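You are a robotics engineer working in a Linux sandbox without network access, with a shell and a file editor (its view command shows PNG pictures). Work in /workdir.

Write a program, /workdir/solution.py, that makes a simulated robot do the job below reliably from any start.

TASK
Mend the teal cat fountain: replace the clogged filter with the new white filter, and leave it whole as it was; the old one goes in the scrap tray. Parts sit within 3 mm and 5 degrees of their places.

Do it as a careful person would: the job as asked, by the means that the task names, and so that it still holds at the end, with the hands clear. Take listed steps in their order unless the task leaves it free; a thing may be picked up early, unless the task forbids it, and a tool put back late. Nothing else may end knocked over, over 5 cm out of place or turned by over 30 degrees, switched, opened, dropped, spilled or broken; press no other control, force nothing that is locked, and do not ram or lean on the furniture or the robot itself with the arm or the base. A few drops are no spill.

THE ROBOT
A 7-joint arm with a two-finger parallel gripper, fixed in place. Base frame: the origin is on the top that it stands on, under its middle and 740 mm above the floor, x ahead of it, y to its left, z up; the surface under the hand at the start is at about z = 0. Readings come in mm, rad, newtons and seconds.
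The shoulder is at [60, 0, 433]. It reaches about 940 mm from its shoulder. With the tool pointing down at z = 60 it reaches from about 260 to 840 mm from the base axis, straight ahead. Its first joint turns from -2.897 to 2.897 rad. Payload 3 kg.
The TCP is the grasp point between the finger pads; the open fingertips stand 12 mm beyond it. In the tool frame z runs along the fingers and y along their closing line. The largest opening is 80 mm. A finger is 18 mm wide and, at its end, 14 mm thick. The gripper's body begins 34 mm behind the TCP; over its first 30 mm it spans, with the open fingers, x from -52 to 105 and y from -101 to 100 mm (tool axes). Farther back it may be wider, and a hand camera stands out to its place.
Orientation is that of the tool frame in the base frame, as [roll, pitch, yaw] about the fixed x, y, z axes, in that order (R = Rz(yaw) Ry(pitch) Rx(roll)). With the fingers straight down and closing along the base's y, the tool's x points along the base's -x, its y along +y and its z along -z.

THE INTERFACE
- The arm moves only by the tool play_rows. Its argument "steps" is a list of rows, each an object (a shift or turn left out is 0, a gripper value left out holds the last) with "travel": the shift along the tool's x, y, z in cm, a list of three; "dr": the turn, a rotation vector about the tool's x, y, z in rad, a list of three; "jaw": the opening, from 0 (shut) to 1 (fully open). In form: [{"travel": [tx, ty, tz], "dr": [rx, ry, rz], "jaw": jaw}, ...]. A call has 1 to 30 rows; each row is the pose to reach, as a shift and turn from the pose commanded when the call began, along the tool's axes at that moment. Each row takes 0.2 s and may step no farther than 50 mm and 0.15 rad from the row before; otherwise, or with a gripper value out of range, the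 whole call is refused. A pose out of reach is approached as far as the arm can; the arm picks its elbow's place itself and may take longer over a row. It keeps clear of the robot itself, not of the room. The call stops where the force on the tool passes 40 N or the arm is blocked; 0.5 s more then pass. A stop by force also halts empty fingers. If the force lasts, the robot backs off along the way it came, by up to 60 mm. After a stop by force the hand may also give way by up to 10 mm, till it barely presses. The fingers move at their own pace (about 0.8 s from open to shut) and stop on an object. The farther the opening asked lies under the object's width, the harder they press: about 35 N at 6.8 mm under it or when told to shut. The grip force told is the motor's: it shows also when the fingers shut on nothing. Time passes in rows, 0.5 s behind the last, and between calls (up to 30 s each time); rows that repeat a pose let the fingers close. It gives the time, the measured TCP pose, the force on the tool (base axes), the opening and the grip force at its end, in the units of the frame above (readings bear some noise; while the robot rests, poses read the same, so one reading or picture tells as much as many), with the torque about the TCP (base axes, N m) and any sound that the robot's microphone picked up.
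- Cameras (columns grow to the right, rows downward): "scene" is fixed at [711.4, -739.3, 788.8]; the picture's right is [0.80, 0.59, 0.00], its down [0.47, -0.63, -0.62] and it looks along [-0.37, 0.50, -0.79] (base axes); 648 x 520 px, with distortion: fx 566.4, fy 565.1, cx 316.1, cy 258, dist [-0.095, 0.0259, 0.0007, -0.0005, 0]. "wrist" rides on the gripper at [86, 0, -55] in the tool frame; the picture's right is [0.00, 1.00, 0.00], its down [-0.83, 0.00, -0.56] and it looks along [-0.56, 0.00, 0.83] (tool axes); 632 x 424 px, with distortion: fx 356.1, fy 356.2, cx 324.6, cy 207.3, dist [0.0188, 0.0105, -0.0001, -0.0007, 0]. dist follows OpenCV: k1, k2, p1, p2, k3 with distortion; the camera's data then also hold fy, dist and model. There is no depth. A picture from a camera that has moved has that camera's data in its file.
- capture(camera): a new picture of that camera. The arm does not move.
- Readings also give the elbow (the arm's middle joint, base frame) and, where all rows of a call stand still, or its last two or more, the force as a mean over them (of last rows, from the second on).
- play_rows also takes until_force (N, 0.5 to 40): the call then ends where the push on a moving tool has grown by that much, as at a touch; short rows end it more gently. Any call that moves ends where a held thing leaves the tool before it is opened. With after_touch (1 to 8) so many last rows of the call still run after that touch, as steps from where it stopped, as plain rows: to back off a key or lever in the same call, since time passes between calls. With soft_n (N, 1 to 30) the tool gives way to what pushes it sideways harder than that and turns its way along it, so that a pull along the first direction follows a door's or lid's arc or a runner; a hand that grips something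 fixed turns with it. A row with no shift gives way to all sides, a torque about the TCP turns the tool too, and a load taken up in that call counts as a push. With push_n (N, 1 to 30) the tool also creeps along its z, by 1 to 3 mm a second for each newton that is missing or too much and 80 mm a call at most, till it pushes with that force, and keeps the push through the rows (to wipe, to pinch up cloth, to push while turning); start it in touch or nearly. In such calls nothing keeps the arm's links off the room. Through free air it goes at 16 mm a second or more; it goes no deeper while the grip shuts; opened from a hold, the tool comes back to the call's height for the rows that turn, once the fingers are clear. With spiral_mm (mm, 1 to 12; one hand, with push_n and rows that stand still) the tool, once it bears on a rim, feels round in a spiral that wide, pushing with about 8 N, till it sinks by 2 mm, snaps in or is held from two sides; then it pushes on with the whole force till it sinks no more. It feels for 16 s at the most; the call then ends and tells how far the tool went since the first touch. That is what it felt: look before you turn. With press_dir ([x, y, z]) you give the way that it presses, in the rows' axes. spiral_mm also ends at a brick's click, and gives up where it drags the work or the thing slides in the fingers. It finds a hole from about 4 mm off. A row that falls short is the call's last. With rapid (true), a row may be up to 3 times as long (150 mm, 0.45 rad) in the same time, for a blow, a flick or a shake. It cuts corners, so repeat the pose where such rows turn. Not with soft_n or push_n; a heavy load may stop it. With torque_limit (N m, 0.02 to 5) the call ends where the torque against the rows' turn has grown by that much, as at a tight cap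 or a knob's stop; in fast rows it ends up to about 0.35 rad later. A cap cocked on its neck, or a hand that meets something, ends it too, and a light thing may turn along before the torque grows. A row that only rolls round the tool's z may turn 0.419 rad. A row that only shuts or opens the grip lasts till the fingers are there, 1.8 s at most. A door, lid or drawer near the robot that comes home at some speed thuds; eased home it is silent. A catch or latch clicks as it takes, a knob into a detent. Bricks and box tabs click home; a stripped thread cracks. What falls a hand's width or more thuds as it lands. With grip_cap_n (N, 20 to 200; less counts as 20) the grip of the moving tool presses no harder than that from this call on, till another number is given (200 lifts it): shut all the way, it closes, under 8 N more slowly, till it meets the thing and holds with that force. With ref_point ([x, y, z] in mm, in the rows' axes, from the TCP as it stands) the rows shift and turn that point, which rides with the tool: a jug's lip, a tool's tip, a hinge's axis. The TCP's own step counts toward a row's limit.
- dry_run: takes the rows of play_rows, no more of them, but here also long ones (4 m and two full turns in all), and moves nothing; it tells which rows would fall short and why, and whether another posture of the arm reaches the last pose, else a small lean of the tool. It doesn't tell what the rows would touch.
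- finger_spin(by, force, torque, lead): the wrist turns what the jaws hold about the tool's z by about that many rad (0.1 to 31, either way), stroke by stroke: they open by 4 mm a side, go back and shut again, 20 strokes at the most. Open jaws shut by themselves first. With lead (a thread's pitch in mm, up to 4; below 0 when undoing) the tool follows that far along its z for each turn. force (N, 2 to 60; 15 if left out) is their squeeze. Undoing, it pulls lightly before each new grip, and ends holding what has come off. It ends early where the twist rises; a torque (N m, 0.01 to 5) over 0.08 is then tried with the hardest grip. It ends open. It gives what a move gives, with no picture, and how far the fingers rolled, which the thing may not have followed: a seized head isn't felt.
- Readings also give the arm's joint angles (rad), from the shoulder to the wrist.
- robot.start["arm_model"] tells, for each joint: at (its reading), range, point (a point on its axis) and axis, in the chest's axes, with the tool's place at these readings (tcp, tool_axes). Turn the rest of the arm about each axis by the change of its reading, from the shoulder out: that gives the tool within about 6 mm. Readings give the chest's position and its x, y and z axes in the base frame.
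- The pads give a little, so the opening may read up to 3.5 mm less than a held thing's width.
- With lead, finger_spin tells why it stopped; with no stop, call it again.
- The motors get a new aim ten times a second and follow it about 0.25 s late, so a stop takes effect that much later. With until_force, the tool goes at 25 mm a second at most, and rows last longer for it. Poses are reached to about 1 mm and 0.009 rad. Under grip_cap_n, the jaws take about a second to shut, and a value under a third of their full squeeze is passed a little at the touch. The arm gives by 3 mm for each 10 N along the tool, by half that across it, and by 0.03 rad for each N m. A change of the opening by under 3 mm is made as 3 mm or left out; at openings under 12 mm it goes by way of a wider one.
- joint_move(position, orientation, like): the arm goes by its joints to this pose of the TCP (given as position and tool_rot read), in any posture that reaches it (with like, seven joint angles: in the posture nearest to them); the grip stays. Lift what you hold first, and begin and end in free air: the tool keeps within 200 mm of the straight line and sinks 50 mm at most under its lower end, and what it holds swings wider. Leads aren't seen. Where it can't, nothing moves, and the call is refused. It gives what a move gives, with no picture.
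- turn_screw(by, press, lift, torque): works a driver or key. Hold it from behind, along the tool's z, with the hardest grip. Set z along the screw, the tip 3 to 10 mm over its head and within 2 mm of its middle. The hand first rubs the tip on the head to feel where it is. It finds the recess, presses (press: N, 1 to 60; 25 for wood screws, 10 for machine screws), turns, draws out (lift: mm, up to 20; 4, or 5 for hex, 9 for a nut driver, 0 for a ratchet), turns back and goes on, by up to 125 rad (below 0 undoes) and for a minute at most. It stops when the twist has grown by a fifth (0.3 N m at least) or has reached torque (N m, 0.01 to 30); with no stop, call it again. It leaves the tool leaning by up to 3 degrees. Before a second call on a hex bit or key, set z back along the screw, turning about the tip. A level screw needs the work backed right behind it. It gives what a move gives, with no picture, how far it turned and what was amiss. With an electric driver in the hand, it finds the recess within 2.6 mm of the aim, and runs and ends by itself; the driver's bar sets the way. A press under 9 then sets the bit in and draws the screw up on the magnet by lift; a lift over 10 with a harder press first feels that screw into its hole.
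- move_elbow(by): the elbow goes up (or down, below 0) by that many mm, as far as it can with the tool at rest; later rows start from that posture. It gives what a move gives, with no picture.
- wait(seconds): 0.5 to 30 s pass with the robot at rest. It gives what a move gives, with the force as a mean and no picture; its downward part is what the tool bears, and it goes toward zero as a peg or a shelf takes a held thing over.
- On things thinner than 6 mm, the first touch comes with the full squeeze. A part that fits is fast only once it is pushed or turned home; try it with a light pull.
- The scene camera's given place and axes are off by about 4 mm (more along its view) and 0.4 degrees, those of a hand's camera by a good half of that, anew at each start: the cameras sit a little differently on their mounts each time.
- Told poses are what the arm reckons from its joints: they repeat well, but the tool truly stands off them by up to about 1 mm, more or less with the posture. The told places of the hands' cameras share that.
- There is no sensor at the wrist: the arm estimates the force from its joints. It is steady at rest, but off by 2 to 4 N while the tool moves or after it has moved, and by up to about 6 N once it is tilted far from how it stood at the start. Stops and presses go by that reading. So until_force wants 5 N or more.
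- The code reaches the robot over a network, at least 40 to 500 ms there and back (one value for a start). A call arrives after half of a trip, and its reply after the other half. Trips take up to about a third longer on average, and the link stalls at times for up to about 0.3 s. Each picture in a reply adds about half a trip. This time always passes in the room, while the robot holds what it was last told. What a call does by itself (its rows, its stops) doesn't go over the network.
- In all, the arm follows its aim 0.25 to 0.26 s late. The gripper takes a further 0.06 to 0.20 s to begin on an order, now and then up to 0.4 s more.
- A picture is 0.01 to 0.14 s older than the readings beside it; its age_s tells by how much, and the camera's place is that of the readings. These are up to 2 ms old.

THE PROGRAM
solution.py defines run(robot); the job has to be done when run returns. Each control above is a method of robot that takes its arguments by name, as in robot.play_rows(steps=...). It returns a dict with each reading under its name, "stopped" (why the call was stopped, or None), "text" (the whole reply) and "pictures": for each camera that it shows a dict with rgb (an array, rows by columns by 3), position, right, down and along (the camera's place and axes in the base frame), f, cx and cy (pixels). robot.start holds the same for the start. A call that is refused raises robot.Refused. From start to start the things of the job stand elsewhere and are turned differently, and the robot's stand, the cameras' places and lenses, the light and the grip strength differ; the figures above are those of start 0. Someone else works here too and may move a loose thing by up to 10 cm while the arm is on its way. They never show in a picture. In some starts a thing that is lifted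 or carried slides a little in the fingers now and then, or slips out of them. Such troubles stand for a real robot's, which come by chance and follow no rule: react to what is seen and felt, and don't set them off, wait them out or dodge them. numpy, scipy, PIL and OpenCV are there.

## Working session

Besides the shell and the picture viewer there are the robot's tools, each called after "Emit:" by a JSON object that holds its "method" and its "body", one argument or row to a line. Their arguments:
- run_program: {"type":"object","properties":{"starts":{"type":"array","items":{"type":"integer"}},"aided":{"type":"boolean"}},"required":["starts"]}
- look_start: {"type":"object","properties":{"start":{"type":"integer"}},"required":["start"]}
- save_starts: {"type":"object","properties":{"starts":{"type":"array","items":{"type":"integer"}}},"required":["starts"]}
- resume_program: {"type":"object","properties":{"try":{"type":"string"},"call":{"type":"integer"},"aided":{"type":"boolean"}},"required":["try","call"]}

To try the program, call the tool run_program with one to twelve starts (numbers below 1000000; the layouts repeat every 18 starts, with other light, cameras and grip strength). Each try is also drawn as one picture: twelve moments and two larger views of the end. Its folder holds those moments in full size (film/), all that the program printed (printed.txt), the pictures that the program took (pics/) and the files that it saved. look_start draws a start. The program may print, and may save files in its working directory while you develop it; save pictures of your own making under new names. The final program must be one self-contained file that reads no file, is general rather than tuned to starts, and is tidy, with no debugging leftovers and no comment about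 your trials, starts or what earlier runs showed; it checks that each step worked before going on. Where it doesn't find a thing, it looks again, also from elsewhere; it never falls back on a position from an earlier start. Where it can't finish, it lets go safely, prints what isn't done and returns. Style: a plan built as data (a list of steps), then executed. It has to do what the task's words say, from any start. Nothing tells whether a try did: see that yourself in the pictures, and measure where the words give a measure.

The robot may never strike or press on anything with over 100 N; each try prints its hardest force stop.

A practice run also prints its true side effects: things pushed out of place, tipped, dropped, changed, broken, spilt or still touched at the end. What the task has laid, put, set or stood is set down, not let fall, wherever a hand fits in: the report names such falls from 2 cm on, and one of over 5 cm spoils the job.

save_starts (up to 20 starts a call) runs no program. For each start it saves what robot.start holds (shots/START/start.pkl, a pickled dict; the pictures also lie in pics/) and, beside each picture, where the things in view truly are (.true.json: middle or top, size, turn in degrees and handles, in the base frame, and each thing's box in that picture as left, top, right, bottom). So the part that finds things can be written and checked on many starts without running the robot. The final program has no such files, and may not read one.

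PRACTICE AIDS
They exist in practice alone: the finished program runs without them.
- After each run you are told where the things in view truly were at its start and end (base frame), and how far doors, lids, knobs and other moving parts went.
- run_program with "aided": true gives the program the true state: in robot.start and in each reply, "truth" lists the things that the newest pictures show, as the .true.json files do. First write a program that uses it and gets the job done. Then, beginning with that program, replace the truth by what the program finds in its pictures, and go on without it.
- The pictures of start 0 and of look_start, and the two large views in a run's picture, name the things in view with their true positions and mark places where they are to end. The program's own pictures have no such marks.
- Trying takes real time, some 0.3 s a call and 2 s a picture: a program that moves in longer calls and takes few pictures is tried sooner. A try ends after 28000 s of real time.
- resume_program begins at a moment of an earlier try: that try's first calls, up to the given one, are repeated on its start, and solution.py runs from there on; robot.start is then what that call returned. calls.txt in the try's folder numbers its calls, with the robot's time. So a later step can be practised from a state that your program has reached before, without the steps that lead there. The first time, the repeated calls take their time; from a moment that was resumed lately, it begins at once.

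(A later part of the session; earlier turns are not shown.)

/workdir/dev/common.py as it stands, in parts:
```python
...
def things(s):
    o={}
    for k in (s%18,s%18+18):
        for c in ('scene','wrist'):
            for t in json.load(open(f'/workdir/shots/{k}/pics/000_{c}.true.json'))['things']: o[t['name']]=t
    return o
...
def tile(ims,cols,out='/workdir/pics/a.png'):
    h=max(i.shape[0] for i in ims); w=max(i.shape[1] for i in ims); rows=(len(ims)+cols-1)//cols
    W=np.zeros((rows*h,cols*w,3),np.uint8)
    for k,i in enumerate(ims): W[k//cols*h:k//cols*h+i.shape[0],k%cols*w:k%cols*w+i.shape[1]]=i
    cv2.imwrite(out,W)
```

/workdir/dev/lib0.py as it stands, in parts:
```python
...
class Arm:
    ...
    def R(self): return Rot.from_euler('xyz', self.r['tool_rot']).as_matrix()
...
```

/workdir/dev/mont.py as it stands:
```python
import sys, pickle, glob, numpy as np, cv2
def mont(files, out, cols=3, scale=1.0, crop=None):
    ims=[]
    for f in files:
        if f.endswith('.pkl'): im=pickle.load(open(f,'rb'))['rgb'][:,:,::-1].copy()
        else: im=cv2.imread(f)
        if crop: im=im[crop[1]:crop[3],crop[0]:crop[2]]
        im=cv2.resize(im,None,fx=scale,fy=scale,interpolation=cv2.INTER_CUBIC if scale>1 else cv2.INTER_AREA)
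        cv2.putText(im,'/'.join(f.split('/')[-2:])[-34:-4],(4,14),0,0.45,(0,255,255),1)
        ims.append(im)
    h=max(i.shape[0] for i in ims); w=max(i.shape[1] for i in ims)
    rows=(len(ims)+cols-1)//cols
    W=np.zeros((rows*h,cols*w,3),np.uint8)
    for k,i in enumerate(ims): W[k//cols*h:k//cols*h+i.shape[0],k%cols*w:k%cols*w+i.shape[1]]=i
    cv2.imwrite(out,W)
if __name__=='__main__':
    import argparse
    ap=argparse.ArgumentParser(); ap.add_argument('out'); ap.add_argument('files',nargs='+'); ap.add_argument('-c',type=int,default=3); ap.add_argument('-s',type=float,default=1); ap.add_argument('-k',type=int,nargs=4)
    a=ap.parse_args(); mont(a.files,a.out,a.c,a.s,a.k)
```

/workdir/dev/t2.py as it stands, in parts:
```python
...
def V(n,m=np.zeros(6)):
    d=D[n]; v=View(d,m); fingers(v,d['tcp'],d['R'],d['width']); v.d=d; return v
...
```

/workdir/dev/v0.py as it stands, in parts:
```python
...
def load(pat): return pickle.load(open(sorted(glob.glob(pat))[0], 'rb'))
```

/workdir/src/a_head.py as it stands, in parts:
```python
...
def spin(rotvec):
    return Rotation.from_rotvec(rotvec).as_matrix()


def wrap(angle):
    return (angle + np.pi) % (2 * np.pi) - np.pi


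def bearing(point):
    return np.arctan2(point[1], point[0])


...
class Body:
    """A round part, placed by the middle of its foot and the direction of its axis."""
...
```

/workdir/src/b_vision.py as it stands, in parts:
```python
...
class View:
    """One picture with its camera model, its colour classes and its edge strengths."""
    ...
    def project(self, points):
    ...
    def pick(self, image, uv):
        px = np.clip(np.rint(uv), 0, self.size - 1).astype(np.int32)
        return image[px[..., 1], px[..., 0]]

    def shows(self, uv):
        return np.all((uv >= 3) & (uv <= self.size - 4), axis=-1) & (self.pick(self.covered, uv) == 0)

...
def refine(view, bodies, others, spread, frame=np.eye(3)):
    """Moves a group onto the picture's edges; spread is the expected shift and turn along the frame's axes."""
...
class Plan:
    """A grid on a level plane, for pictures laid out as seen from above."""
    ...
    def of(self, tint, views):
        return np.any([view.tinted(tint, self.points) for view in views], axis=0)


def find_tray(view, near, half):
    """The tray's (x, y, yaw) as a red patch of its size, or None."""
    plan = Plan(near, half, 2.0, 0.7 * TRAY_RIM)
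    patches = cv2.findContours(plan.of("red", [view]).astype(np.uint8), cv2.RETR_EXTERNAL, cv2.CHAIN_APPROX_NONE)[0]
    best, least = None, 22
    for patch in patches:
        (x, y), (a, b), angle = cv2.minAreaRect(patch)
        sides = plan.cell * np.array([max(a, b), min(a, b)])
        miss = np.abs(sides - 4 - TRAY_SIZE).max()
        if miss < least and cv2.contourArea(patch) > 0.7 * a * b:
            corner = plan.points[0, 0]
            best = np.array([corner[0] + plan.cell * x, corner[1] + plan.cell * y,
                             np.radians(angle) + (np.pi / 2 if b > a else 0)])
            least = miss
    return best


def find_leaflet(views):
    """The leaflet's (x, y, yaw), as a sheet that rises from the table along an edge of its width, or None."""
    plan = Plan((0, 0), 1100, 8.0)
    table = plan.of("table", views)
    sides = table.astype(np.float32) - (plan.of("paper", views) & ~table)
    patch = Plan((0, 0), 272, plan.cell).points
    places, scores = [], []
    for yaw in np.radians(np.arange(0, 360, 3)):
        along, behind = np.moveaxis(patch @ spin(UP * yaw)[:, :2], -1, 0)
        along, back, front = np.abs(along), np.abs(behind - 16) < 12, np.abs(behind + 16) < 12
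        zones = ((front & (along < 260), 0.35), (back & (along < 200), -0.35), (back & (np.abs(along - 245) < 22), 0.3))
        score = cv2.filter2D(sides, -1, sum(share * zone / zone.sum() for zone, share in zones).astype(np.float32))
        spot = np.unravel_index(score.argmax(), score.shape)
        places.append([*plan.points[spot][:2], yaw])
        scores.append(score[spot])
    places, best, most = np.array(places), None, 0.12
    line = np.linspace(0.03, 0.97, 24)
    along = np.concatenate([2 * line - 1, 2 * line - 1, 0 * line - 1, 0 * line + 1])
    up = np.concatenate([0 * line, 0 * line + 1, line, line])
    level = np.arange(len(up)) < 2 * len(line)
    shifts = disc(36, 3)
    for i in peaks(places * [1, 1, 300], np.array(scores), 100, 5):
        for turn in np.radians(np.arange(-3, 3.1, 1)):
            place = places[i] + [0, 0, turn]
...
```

View /workdir/pics/a.png

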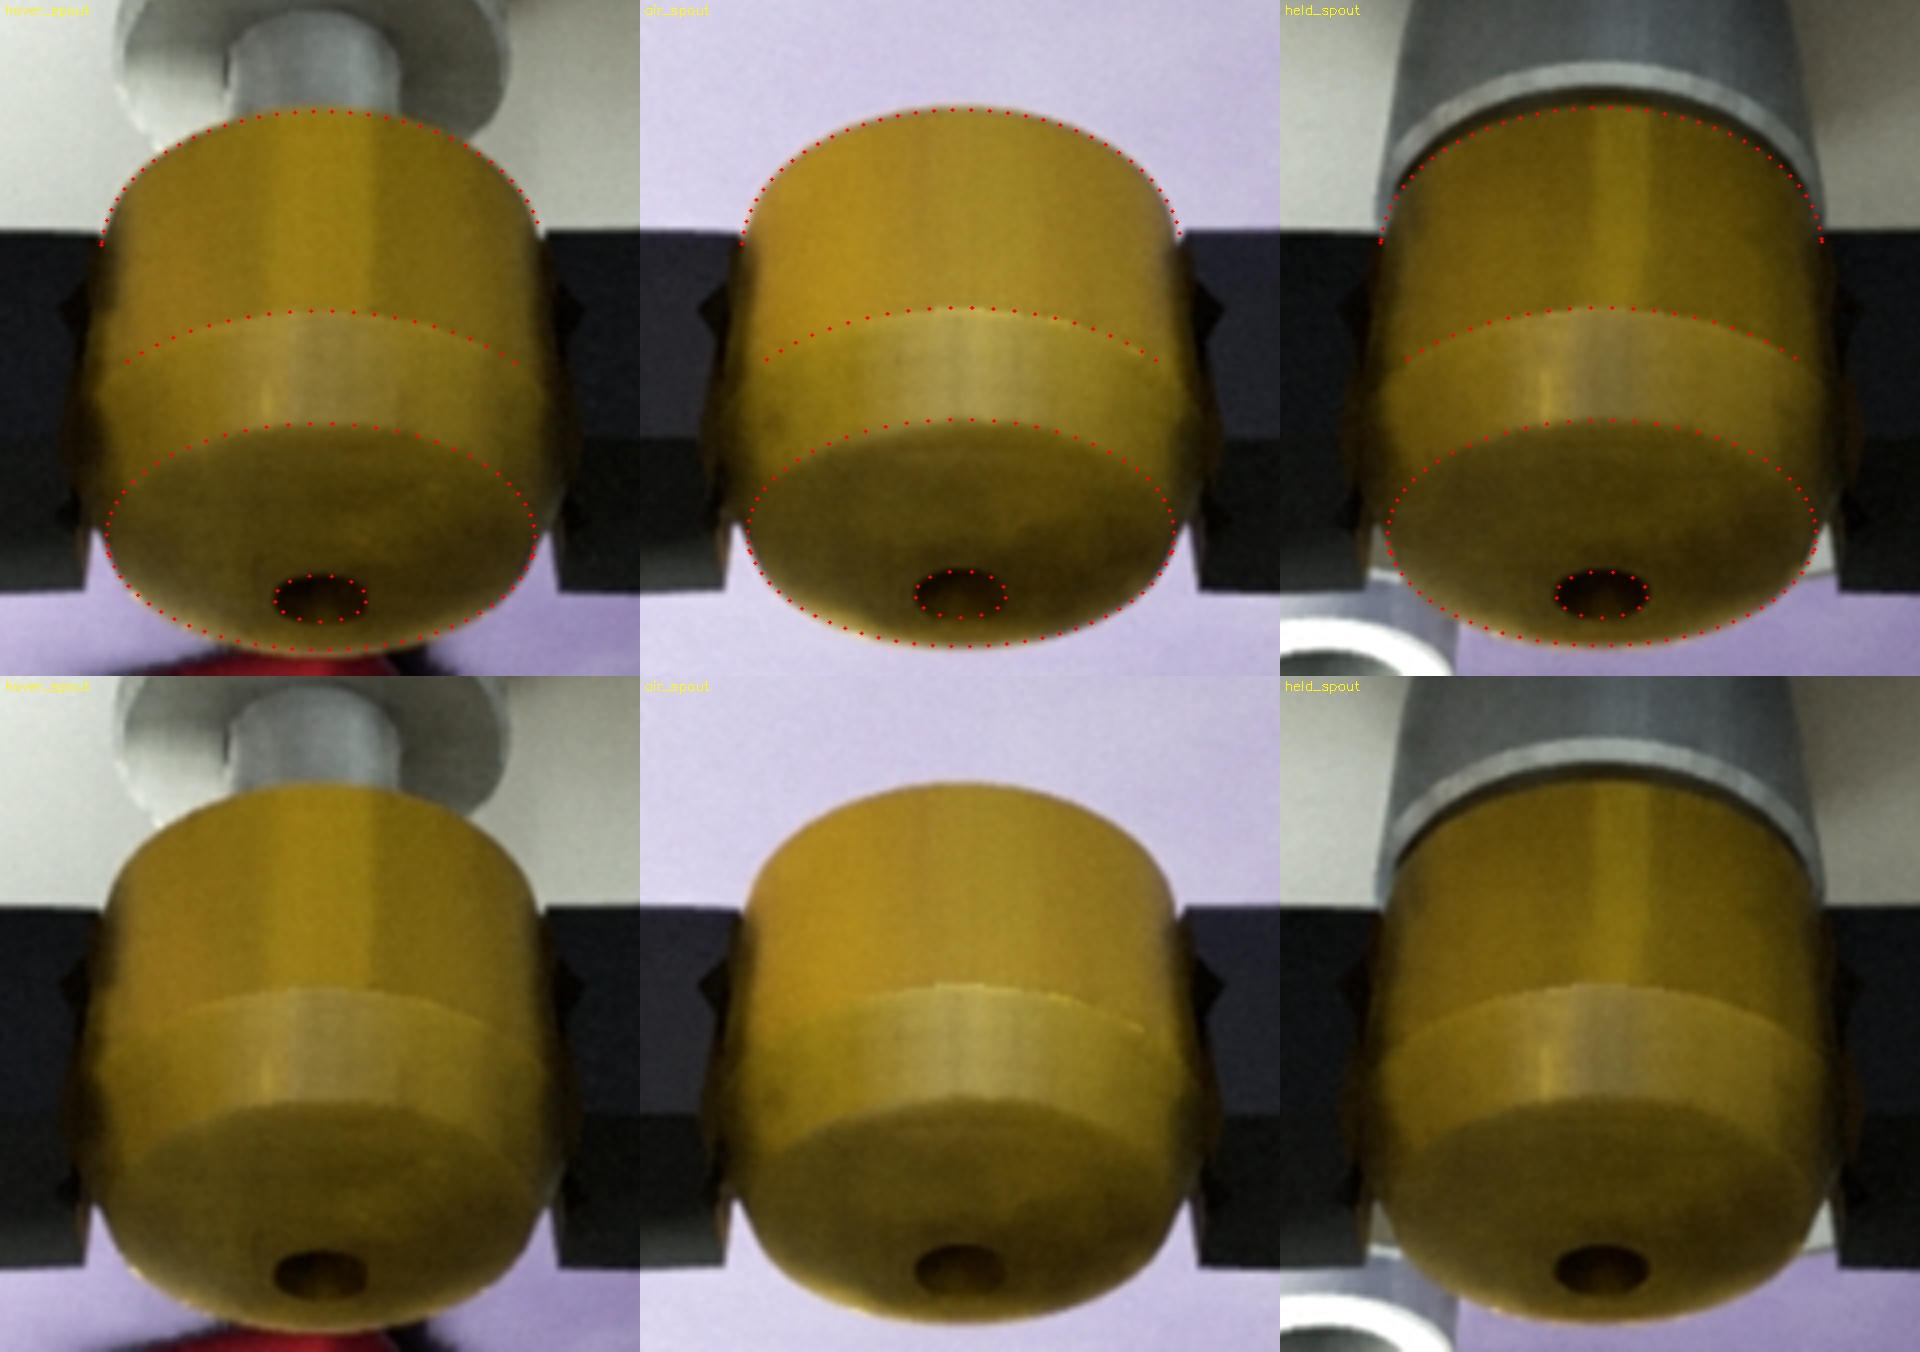

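```bash
cd /workdir && cat > dev/t4.py <<'E'
from t2 import *
m=np.array([0.3,-0.96,0.55,*np.radians([-0.08,-0.12,-0.04])])
vs={n:V(n,m) for n in ('hover_spout','air_spout','air2_spout','held_spout','lift_spout','parked_spout_a','parked_spout_d','parked_spout_e','stack_spout_a')}
for r0,dz,r1 in ((16,0,13),(16.15,0.3,13.1),(16.15,0.5,13.1),(16.2,0.3,13.2)):
    KINDS['spout']=KINDS['spout']._replace(profile=[(7.5,0),(r0,0),(r0,15.3+dz),(r1,20.4+dz),(2.7,23.5+dz),(2.7,12),(7.5,12)])
    print(r0,dz,r1)
    for n,v in vs.items():
        d=v.d; R=d['R']
        b=Body('spout',d['tcp']+R[:,2]*14,-R[:,2]) if n[:3] not in ('par','sta') else Body('spout',(470.5,-189.6,0) if n[0]=='p' else (423.2,129,96.9))
        out=[]
        for sp in ((3,.5,.3,.002,.002,.002),(3,.5,3,.01,.1,.01)):
            G=refine(v,[b],[],sp,R); c=G.bodies[0]
            out.append('%s %s %.2f'%((c.foot-b.foot)@R,np.degrees(c.axis@R)[:2],G.score))
        print('  ',n,' | '.join(out))
E
PYTHONPATH=$PYTHONPATH:dev python dev/t4.py
```

```text
16 0 13
   hover_spout [ 0.55  0.11 -0.42] [-0.07 -0.02] 0.57 | [ 1.05  0.17 -0.4 ] [-1.29 -0.12] 0.63
   air_spout [-0.14  0.07  0.18] [-0.09 -0.02] 0.61 | [0.29 0.08 0.02] [-1.03  0.01] 0.66
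   air2_spout [ 0.25  0.68 -0.1 ] [-0.08 -0.01] 0.61 | [ 0.74  0.71 -0.31] [-0.96 -0.12] 0.66
   held_spout [0.24 0.08 0.1 ] [-0.14  0.01] 0.55 | [ 1.3   0.04 -0.29] [-1.41  0.14] 0.67
   lift_spout [0.08 0.18 0.01] [-0.1 -0. ] 0.53 | [ 0.55  0.24 -0.02] [-1.35 -0.09] 0.61
   parked_spout_a [-0.15  0.25  0.05] [-0.14 -0.05] 0.83 | [-0.03  0.31  0.12] [-0.65 -0.27] 0.84
   parked_spout_d [ 0.   -0.04 -0.08] [-0.17 -0.04] 0.81 | [ 0.28 -0.02 -0.41] [-0.04 -0.13] 0.81
   parked_spout_e [ 0.06  0.35 -0.27] [-0.08  0.1 ] 0.84 | [ 0.29  0.35 -0.65] [-0.38  0.09] 0.85
   stack_spout_a [-0.17  0.09  0.29] [-0.02 -0.06] 0.68 | [-0.08  0.18  0.52] [-0.7  -0.33] 0.70
16.15 0.3 13.1
   hover_spout [0.01 0.11 0.08] [-0.04 -0.01] 0.60 | [0.06 0.18 0.32] [-0.87 -0.16] 0.62
   air_spout [-0.85  0.08  0.81] [-0.1  -0.02] 0.62 | [-0.71  0.09  0.84] [-0.85 -0.02] 0.66
   air2_spout [-0.48  0.66  0.54] [-0.09 -0.01] 0.63 | [-0.29  0.71  0.52] [-0.76 -0.13] 0.67
   held_spout [-0.12  0.08  0.55] [-0.15  0.  ] 0.58 | [0.37 0.05 0.49] [-1.25  0.13] 0.67
   lift_spout [-0.35  0.14  0.34] [-0.05  0.  ] 0.53 | [-0.47  0.21  0.8 ] [-1.17  0.01] 0.61
   parked_spout_a [-0.37  0.24  0.46] [-0.13 -0.04] 0.80 | [-0.86  0.31  1.33] [-0.42 -0.25] 0.84
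   parked_spout_d [-0.11 -0.04  0.18] [-0.17 -0.04] 0.79 | [-1.01 -0.    0.94] [ 0.13 -0.16] 0.81
   parked_spout_e [-0.15  0.37  0.26] [-0.07  0.09] 0.84 | [-0.26  0.35  0.75] [-0.29  0.11] 0.84
   stack_spout_a [-0.31  0.12  0.62] [-0.03 -0.07] 0.64 | [-0.82  0.2   1.6 ] [-0.63 -0.36] 0.70
16.15 0.5 13.1
   hover_spout [-0.17  0.1   0.34] [-0.02 -0.01] 0.61 | [-0.33  0.16  0.62] [-0.49 -0.11] 0.62
   air_spout [-1.04  0.08  1.06] [-0.08 -0.01] 0.63 | [-1.08  0.09  1.22] [-0.71 -0.  ] 0.66
   air2_spout [-0.67  0.66  0.8 ] [-0.08 -0.01] 0.66 | [-0.66  0.69  0.89] [-0.61 -0.06] 0.68
   held_spout [-0.23  0.1   0.76] [-0.13 -0.  ] 0.60 | [-0.06  0.04  0.89] [-1.02  0.14] 0.68
   lift_spout [-0.52  0.15  0.57] [-0.03  0.01] 0.53 | [-0.86  0.18  1.17] [-0.97  0.16] 0.59
   parked_spout_a [-0.33  0.25  0.56] [-0.12 -0.04] 0.79 | [-1.11  0.34  1.79] [-0.24 -0.31] 0.84
   parked_spout_d [-0.02 -0.04  0.25] [-0.17 -0.04] 0.78 | [-1.33  0.    1.35] [ 0.33 -0.16] 0.82
   parked_spout_e [-0.12  0.37  0.35] [-0.06  0.09] 0.83 | [-0.31  0.35  0.96] [-0.15  0.11] 0.84
   stack_spout_a [-0.24  0.13  0.71] [-0.02 -0.07] 0.64 | [-0.9   0.2   1.83] [-0.51 -0.36] 0.69
16.2 0.3 13.2
   hover_spout [-0.15  0.09  0.16] [-0.05 -0.01] 0.58 | [-0.13  0.2   0.54] [-1.18 -0.24] 0.62
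   air_spout [-1.05  0.07  0.96] [-0.09 -0.01] 0.59 | [-0.92  0.08  1.  ] [-0.95 -0.05] 0.64
   air2_spout [-0.66  0.69  0.68] [-0.09 -0.01] 0.61 | [-0.47  0.72  0.67] [-0.88 -0.14] 0.65
   held_spout [-0.3   0.09  0.67] [-0.14 -0.  ] 0.55 | [0.17 0.06 0.65] [-1.41  0.11] 0.67
   lift_spout [-0.45  0.11  0.37] [-0.05  0.  ] 0.51 | [-0.67  0.21  0.96] [-1.29  0.  ] 0.60
   parked_spout_a [-0.49  0.26  0.56] [-0.14 -0.04] 0.78 | [-1.12  0.31  1.78] [-0.66 -0.26] 0.84
   parked_spout_d [-0.22 -0.03  0.25] [-0.18 -0.04] 0.78 | [-1.29 -0.02  1.26] [-0.1  -0.14] 0.81
   parked_spout_e [-0.26  0.37  0.48] [-0.08  0.09] 0.82 | [-0.41  0.35  1.18] [-0.48  0.09] 0.85
   stack_spout_a [-0.4   0.15  0.7 ] [-0.04 -0.07] 0.62 | [-1.05  0.2   1.97] [-0.92 -0.39] 0.70
```

```bash
cd /workdir && cat > dev/t5.py <<'E'
from common import *
for s in range(18):
    T=things(s); d=pickle.load(open(f'shots/{s}/start.pkl','rb'))
    f=lambda n:('%4.0f/%4.0f'%(np.hypot(*T[n]['centre'][:2]),np.degrees(bearing(T[n]['centre']))) if n in T else '   -     ')
    print(s,'basin',f('cat fountain basin'),'filt',f('white filter'),'tray',f('scrap tray'),'leaf',f('leaflet'),T.get('leaflet',{}).get('yaw'),'start',np.round(d['position']),np.round(d['tool_rot'],2),[ (n,f(n)) for n in T if n not in('cat fountain basin','white filter','scrap tray','leaflet','scrap','drinking dish','pump cover','fountain spout','riser pipe','clogged filter')])
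print(d['arm_model']); print(d.keys())
E
PYTHONPATH=$PYTHONPATH:dev python dev/t5.py; python dev/mont.py pics/a.png shots/{0,1,2,3,4,5,6,7,8,9,10,11,12,13,14,15,16,17}/pics/000_scene.png -c 5 -s 0.6
```

```text
0 basin  349/ -31 filt  535/ -31 tray  715/ -29 leaf    -      None start [ 400. -339.  318.] [3.14 0.   3.14] []
1 basin  648/  61 filt  800/  45 tray    -      leaf  631/  83 45.0 start [ 97. 439. 275.] [3.14 0.   3.14] []
2 basin  427/  50 filt  643/  48 tray  688/  61 leaf  717/  80 50.0 start [472. 251. 347.] [-3.14 -0.    3.14] []
3 basin  539/  75 filt  339/  61 tray  443/  35 leaf  753/  49 -101.0 start [231. 427. 316.] [3.14 0.   3.14] []
4 basin  424/  56 filt  595/  53 tray    -      leaf  509/  83 48.0 start [322. 281. 318.] [ 3.14  0.   -3.14] []
5 basin  442/  17 filt  636/   7 tray  785/   9 leaf  566/  41 2.0 start [476.  92. 315.] [-3.14  0.   -3.14] []
6 basin  432/  49 filt  834/  49 tray    -      leaf  565/  82 29.0 start [ 18. 502. 338.] [ 3.14 -0.   -3.14] []
7 basin  681/  73 filt  308/  33 tray  483/  61 leaf    -      None start [ 26. 486. 299.] [ 3.14  0.   -3.14] []
8 basin  437/   5 filt  747/   2 tray    -      leaf  595/  31 -3.0 start [485.  -9. 301.] [3.14 0.   3.14] []
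9 basin  352/  -0 filt  584/  17 tray  576/   2 leaf  610/  33 1.0 start [437. 169. 306.] [-3.14  0.    3.14] []
10 basin  437/  53 filt  727/  61 tray  790/  76 leaf  541/  98 42.0 start [  4. 558. 257.] [3.14 0.   3.14] []
11 basin  539/  57 filt  764/  54 tray  831/  71 leaf  596/  91 49.0 start [322. 348. 348.] [ 3.14  0.   -3.14] []
12 basin  461/  11 filt  577/  31 tray    -      leaf  656/  47 1.0 start [435. 349. 344.] [ 3.14  0.   -3.14] []
13 basin  466/  51 filt  665/  43 tray  767/  59 leaf  533/  85 31.0 start [127. 475. 292.] [-3.14  0.   -3.14] [('soap dish', ' 381/ 138')]
14 basin  516/  57 filt  740/  47 tray    -      leaf  662/  85 49.0 start [436. 342. 336.] [ 3.14  0.   -3.14] []
15 basin  614/  68 filt  383/  80 tray  354/  33 leaf  706/  47 -92.0 start [283. 394. 286.] [-3.14  0.   -3.14] []
16 basin  519/  60 filt  673/  48 tray    -      leaf  678/  78 46.0 start [115. 522. 358.] [ 3.14  0.   -3.14] []
17 basin  556/  54 filt  684/  40 tray  788/  63 leaf  558/  84 50.0 start [331. 325. 280.] [-3.14 -0.   -3.14] []
{'at': [0.85207, -0.10612, 0.02548, 2.64086, 0.00436, 0.60842, 0.87249], 'range': [[-2.86234, 2.86234], [-1.72788, 1.72788], [-2.86234, 2.86234], [0.10472, 3.03687], [-2.86234, 2.86234], [-0.57596, 3.12414], [-3.64774, 2.07694]], 'point': [[60.0, 0.0, 0.0], [60.0, 0.0, 0.0], [38.0, -25.2, 314.3], [90.4, 37.9, 323.0], [274.3, 258.0, 54.6], [274.3, 258.0, 54.6], [330.7, 325.3, -52.6]], 'axis': [[0.0, 0.0, 1.0], [-0.7526, 0.6585, 0.0], [-0.0697, -0.0797, 0.9944], [-0.769, 0.6393, -0.0027], [0.3662, 0.4371, -0.8215], [-0.7667, 0.642, -0.0002], [-0.0009, -0.0014, -1.0]], 'slides': [False, False, False, False, False, False, False], 'tcp': [330.6, 325.2, -152.6], 'tool_axes': [[-1.0, -0.0012, 0.0009], [-0.0012, 1.0, -0.0014], [-0.0009, -0.0014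, -1.0]]}
dict_keys(['stopped', 'text', 'time', 'position', 'tool_rot', 'ft_force', 'ft_torque', 'width', 'grip_force', 'joint angles', 'elbow', 'chest position', 'chest axes', 'pictures', 'arm_model'])
```

View /workdir/pics/a.png

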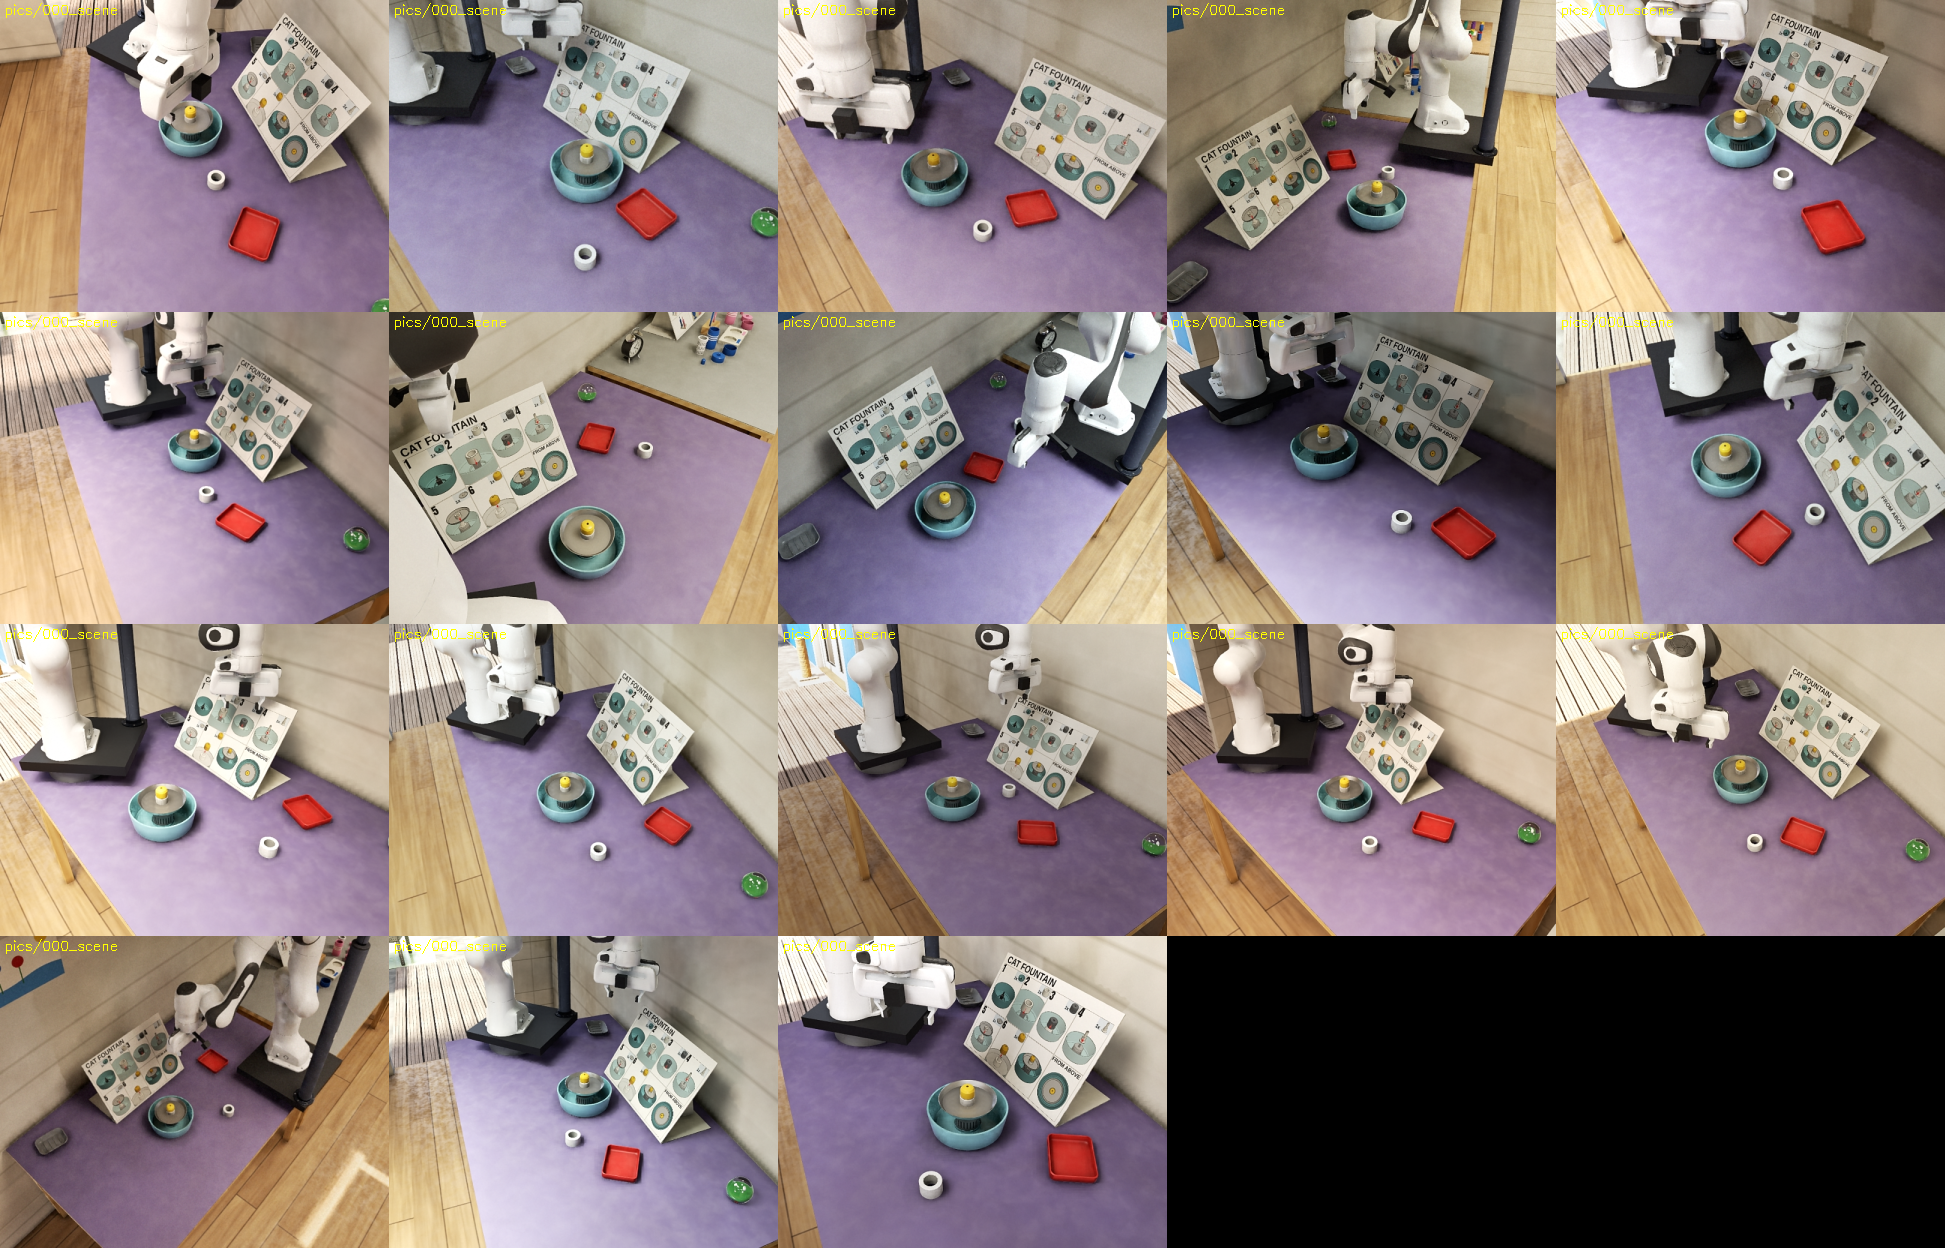

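```bash
cd /workdir && cat > dev/t5.py <<'E'
from common import *
for s in range(18):
    T=things(s); t=T.get('scrap')
    print(s, None if t is None else (round(np.hypot(*t['top'][:2])),round(np.degrees(bearing(t['top']))),t['yaw']), end=' | ')
print()
for s in range(36):
    d=pickle.load(open(f'shots/{s}/start.pkl','rb')); T=things(s); v=View(d['pictures']['scene'])
    t=T['scrap']['top']; 
    plan=Plan(t,120,2.0,15); m=plan.of('red',[v])
    c=max(cv2.findContours(m.astype(np.uint8), cv2.RETR_EXTERNAL, cv2.CHAIN_APPROX_NONE)[0],key=cv2.contourArea)
    r=cv2.minAreaRect(c)
    print(s,np.round(np.sort(r[1])*2),round(cv2.contourArea(c)/r[1][0]/r[1][1],2),v.pick(v.rgb,v.project(np.array(t))),end=' | ' if s%3<2 else '\n')
E
PYTHONPATH=$PYTHONPATH:dev python dev/t5.py
```

```text
0 (715, -29, 102.0) | 1 (834, 59, 40.0) | 2 (688, 61, 111.0) | 3 (443, 35, -60.0) | 4 (766, 51, 26.0) | 5 (785, 9, 26.0) | 6 (828, 60, 62.0) | 7 (483, 61, -162.0) | 8 (868, 7, -4.0) | 9 (576, 2, 120.0) | 10 (790, 76, 26.0) | 11 (831, 71, 69.0) | 12 (763, 18, 52.0) | 13 (767, 59, 69.0) | 14 (811, 57, 78.0) | 15 (354, 33, 176.0) | 16 (825, 54, -168.0) | 17 (788, 63, 12.0) | 
0 [103. 128.] 0.93 [223  64  54] | 1 [109. 125.] 0.93 [202  60  49] | 2 [111. 125.] 0.93 [210  63  53]
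3 [108. 152.] 0.89 [185  38  26] | 4 [109. 134.] 0.93 [223  55  43] | 5 [114. 128.] 0.92 [246  74  62]
6 [105. 137.] 0.92 [206  58  43] | 7 [111. 125.] 0.92 [149  29  24] | 8 [116. 129.] 0.92 [181  43  36]
9 [104. 126.] 0.93 [209  74  64] | 10 [118. 137.] 0.91 [233  60  46] | 11 [114. 127.] 0.91 [219  61  49]
12 [124. 125.] 0.92 [173  40  31] | 13 [120. 125.] 0.92 [234  63  48] | 14 [111. 124.] 0.93 [223  64  49]
15 [114. 133.] 0.89 [179  38  26] | 16 [102. 133.] 0.92 [245  87  74] | 17 [105. 135.] 0.93 [198  49  41]
18 [109. 134.] 0.91 [150  23  15] | 19 [109. 128.] 0.93 [213  69  57] | 20 [108. 141.] 0.91 [225  69  58]
21 [107. 148.] 0.9 [189  37  29] | 22 [108. 129.] 0.93 [212  57  42] | 23 [108. 123.] 0.93 [233  83  67]
24 [120. 125.] 0.92 [186  45  31] | 25 [119. 127.] 0.91 [224  50  41] | 26 [112. 130.] 0.92 [199  45  33]
27 [123. 128.] 0.91 [196  45  36] | 28 [113. 138.] 0.9 [162  30  19] | 29 [114. 126.] 0.93 [179  42  35]
30 [108. 123.] 0.93 [254 119  97] | 31 [122. 125.] 0.91 [194  46  35] | 32 [113. 126.] 0.93 [220  57  43]
33 [122. 140.] 0.9 [162  31  21] | 34 [105. 136.] 0.92 [204  47  38] | 35 [105. 132.] 0.93 [222  59  49]
```

```bash
cd /workdir && python - <<'E'
s=open('src/b_vision.py').read()
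a=s.index('def find_tray'); b=s.index('def find_leaflet')
s=s[:a]+'''def best_place(plan, image, template):
    """Where on the plan the image answers best to the template, and how well."""
    score = cv2.filter2D(image.astype(np.float32), -1, template.astype(np.float32), borderType=cv2.BORDER_CONSTANT)
    spot = np.unravel_index(score.argmax(), score.shape)
    return plan.points[spot][:2], score[spot]


def find_tray(view, near, half):
    """The tray's (x, y, yaw), as a red patch of its size, or None."""
    levels = [Plan(near, half, 3.0, z) for z in (TRAY_FLOOR, TRAY_RIM)]
    red = np.array([plan.of("red", [view]) for plan in levels])
    shown = np.array([view.shows(view.project(plan.points)) for plan in levels])
    sides = 1.0 * red.all(0) - (shown & ~red).any(0)
    patch = Plan((0, 0), 93, 3.0).points
    best, most = None, 1.1
    for yaw in np.radians(np.arange(0, 180, 4)):
        beyond = (np.abs(patch @ spin(UP * yaw)[:, :2]) - np.array(TRAY_SIZE) / 2).max(-1)
        inside, outside = beyond < 0, (beyond >= 0) & (beyond < 12)
        spot, score = best_place(levels[0], sides, inside / inside.sum() - outside / outside.sum())
        if score > most:
            best, most = np.array([*spot, yaw]), score
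    return best


'''+s[b:]
old=s[s.index("        score = cv2.filter2D(sides, -1, sum("):s.index("    places, best, most = np.array(places)")]
s=s.replace(old,'''        spot, score = best_place(plan, sides, sum(share * zone / zone.sum() for zone, share in zones))
        places.append([*spot, yaw])
        scores.append(score)
''')
open('src/b_vision.py','w').write(s)
E
cat > dev/t5.py <<'E'
from common import *
ims=[]
for s in range(36):
    d=pickle.load(open(f'shots/{s}/start.pkl','rb')); T=things(s); v=View(d['pictures']['scene'])
    t=T['scrap']; t0=time.time(); r=find_tray(v,T['cat fountain basin']['centre'],600)
    print(s,None if r is None else (np.round(r[:2]-t['top'][:2]),round(np.degrees(wrap(2*(r[2]-np.radians(t['yaw']))))/2)),'%.1f'%(time.time()-t0),end=' | ' if s%4<3 else '\n')
    plan=Plan((60,0),900,6.0); m=plan.of('table',[v,View(d['pictures']['wrist'])])
    ims.append(np.dstack([m*255]*3).astype(np.uint8)[::-1].copy()); cv2.putText(ims[-1],str(s),(4,14),0,0.5,(0,255,255),1); cv2.circle(ims[-1],(150,150),118,(0,0,255),1); cv2.circle(ims[-1],(150,150),56,(0,0,255),1)
tile(ims,6)
E
PYTHONPATH=$PYTHONPATH:dev python dev/t5.py
```

```text
0 (array([0., 0.]), -2) 0.4 | 1 (array([ 8., -7.]), 0) 0.4 | 2 (array([ 9., -3.]), 1) 0.4 | 3 (array([-20.,   9.]), 0) 0.4
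4 (array([-6.,  3.]), 2) 0.4 | 5 (array([-14.,   1.]), 2) 0.4 | 6 (array([-15.,  -2.]), 2) 0.4 | 7 (array([-6.,  6.]), -2) 0.4
8 (array([-9.,  4.]), 0) 0.4 | 9 (array([ 2., -7.]), 0) 0.4 | 10 (array([-6.,  2.]), -2) 0.4 | 11 (array([-5.,  4.]), -1) 0.4
12 (array([-16.,  -6.]), 0) 0.4 | 13 (array([-1., -5.]), -1) 0.4 | 14 (array([5., 2.]), -2) 0.4 | 15 (array([-10.,  -4.]), 0) 0.4
16 (array([4., 8.]), 0) 0.4 | 17 (array([-6.,  2.]), 0) 0.4 | 18 (array([0., 9.]), 2) 0.4 | 19 (array([-7.,  5.]), 0) 0.4
20 (array([ 6., -6.]), 1) 0.4 | 21 (array([-5., -3.]), 0) 0.4 | 22 (array([-3.,  0.]), 2) 0.4 | 23 (array([10., -5.]), -2) 0.4
24 (array([-12.,   7.]), -2) 0.4 | 25 (array([-3., -6.]), -2) 0.4 | 26 (array([-3., -2.]), 0) 0.4 | 27 (array([14.,  2.]), 0) 0.4
28 (array([-3., 11.]), 2) 0.4 | 29 (array([-2.,  7.]), -1) 0.4 | 30 (array([ 2., -3.]), 0) 0.4 | 31 (array([-7.,  7.]), -1) 0.4
32 (array([-7., -1.]), -2) 0.4 | 33 (array([-4., 11.]), 0) 0.4 | 34 (array([-11.,   8.]), 0) 0.4 | 35 (array([ 6., -4.]), 0) 0.4
```

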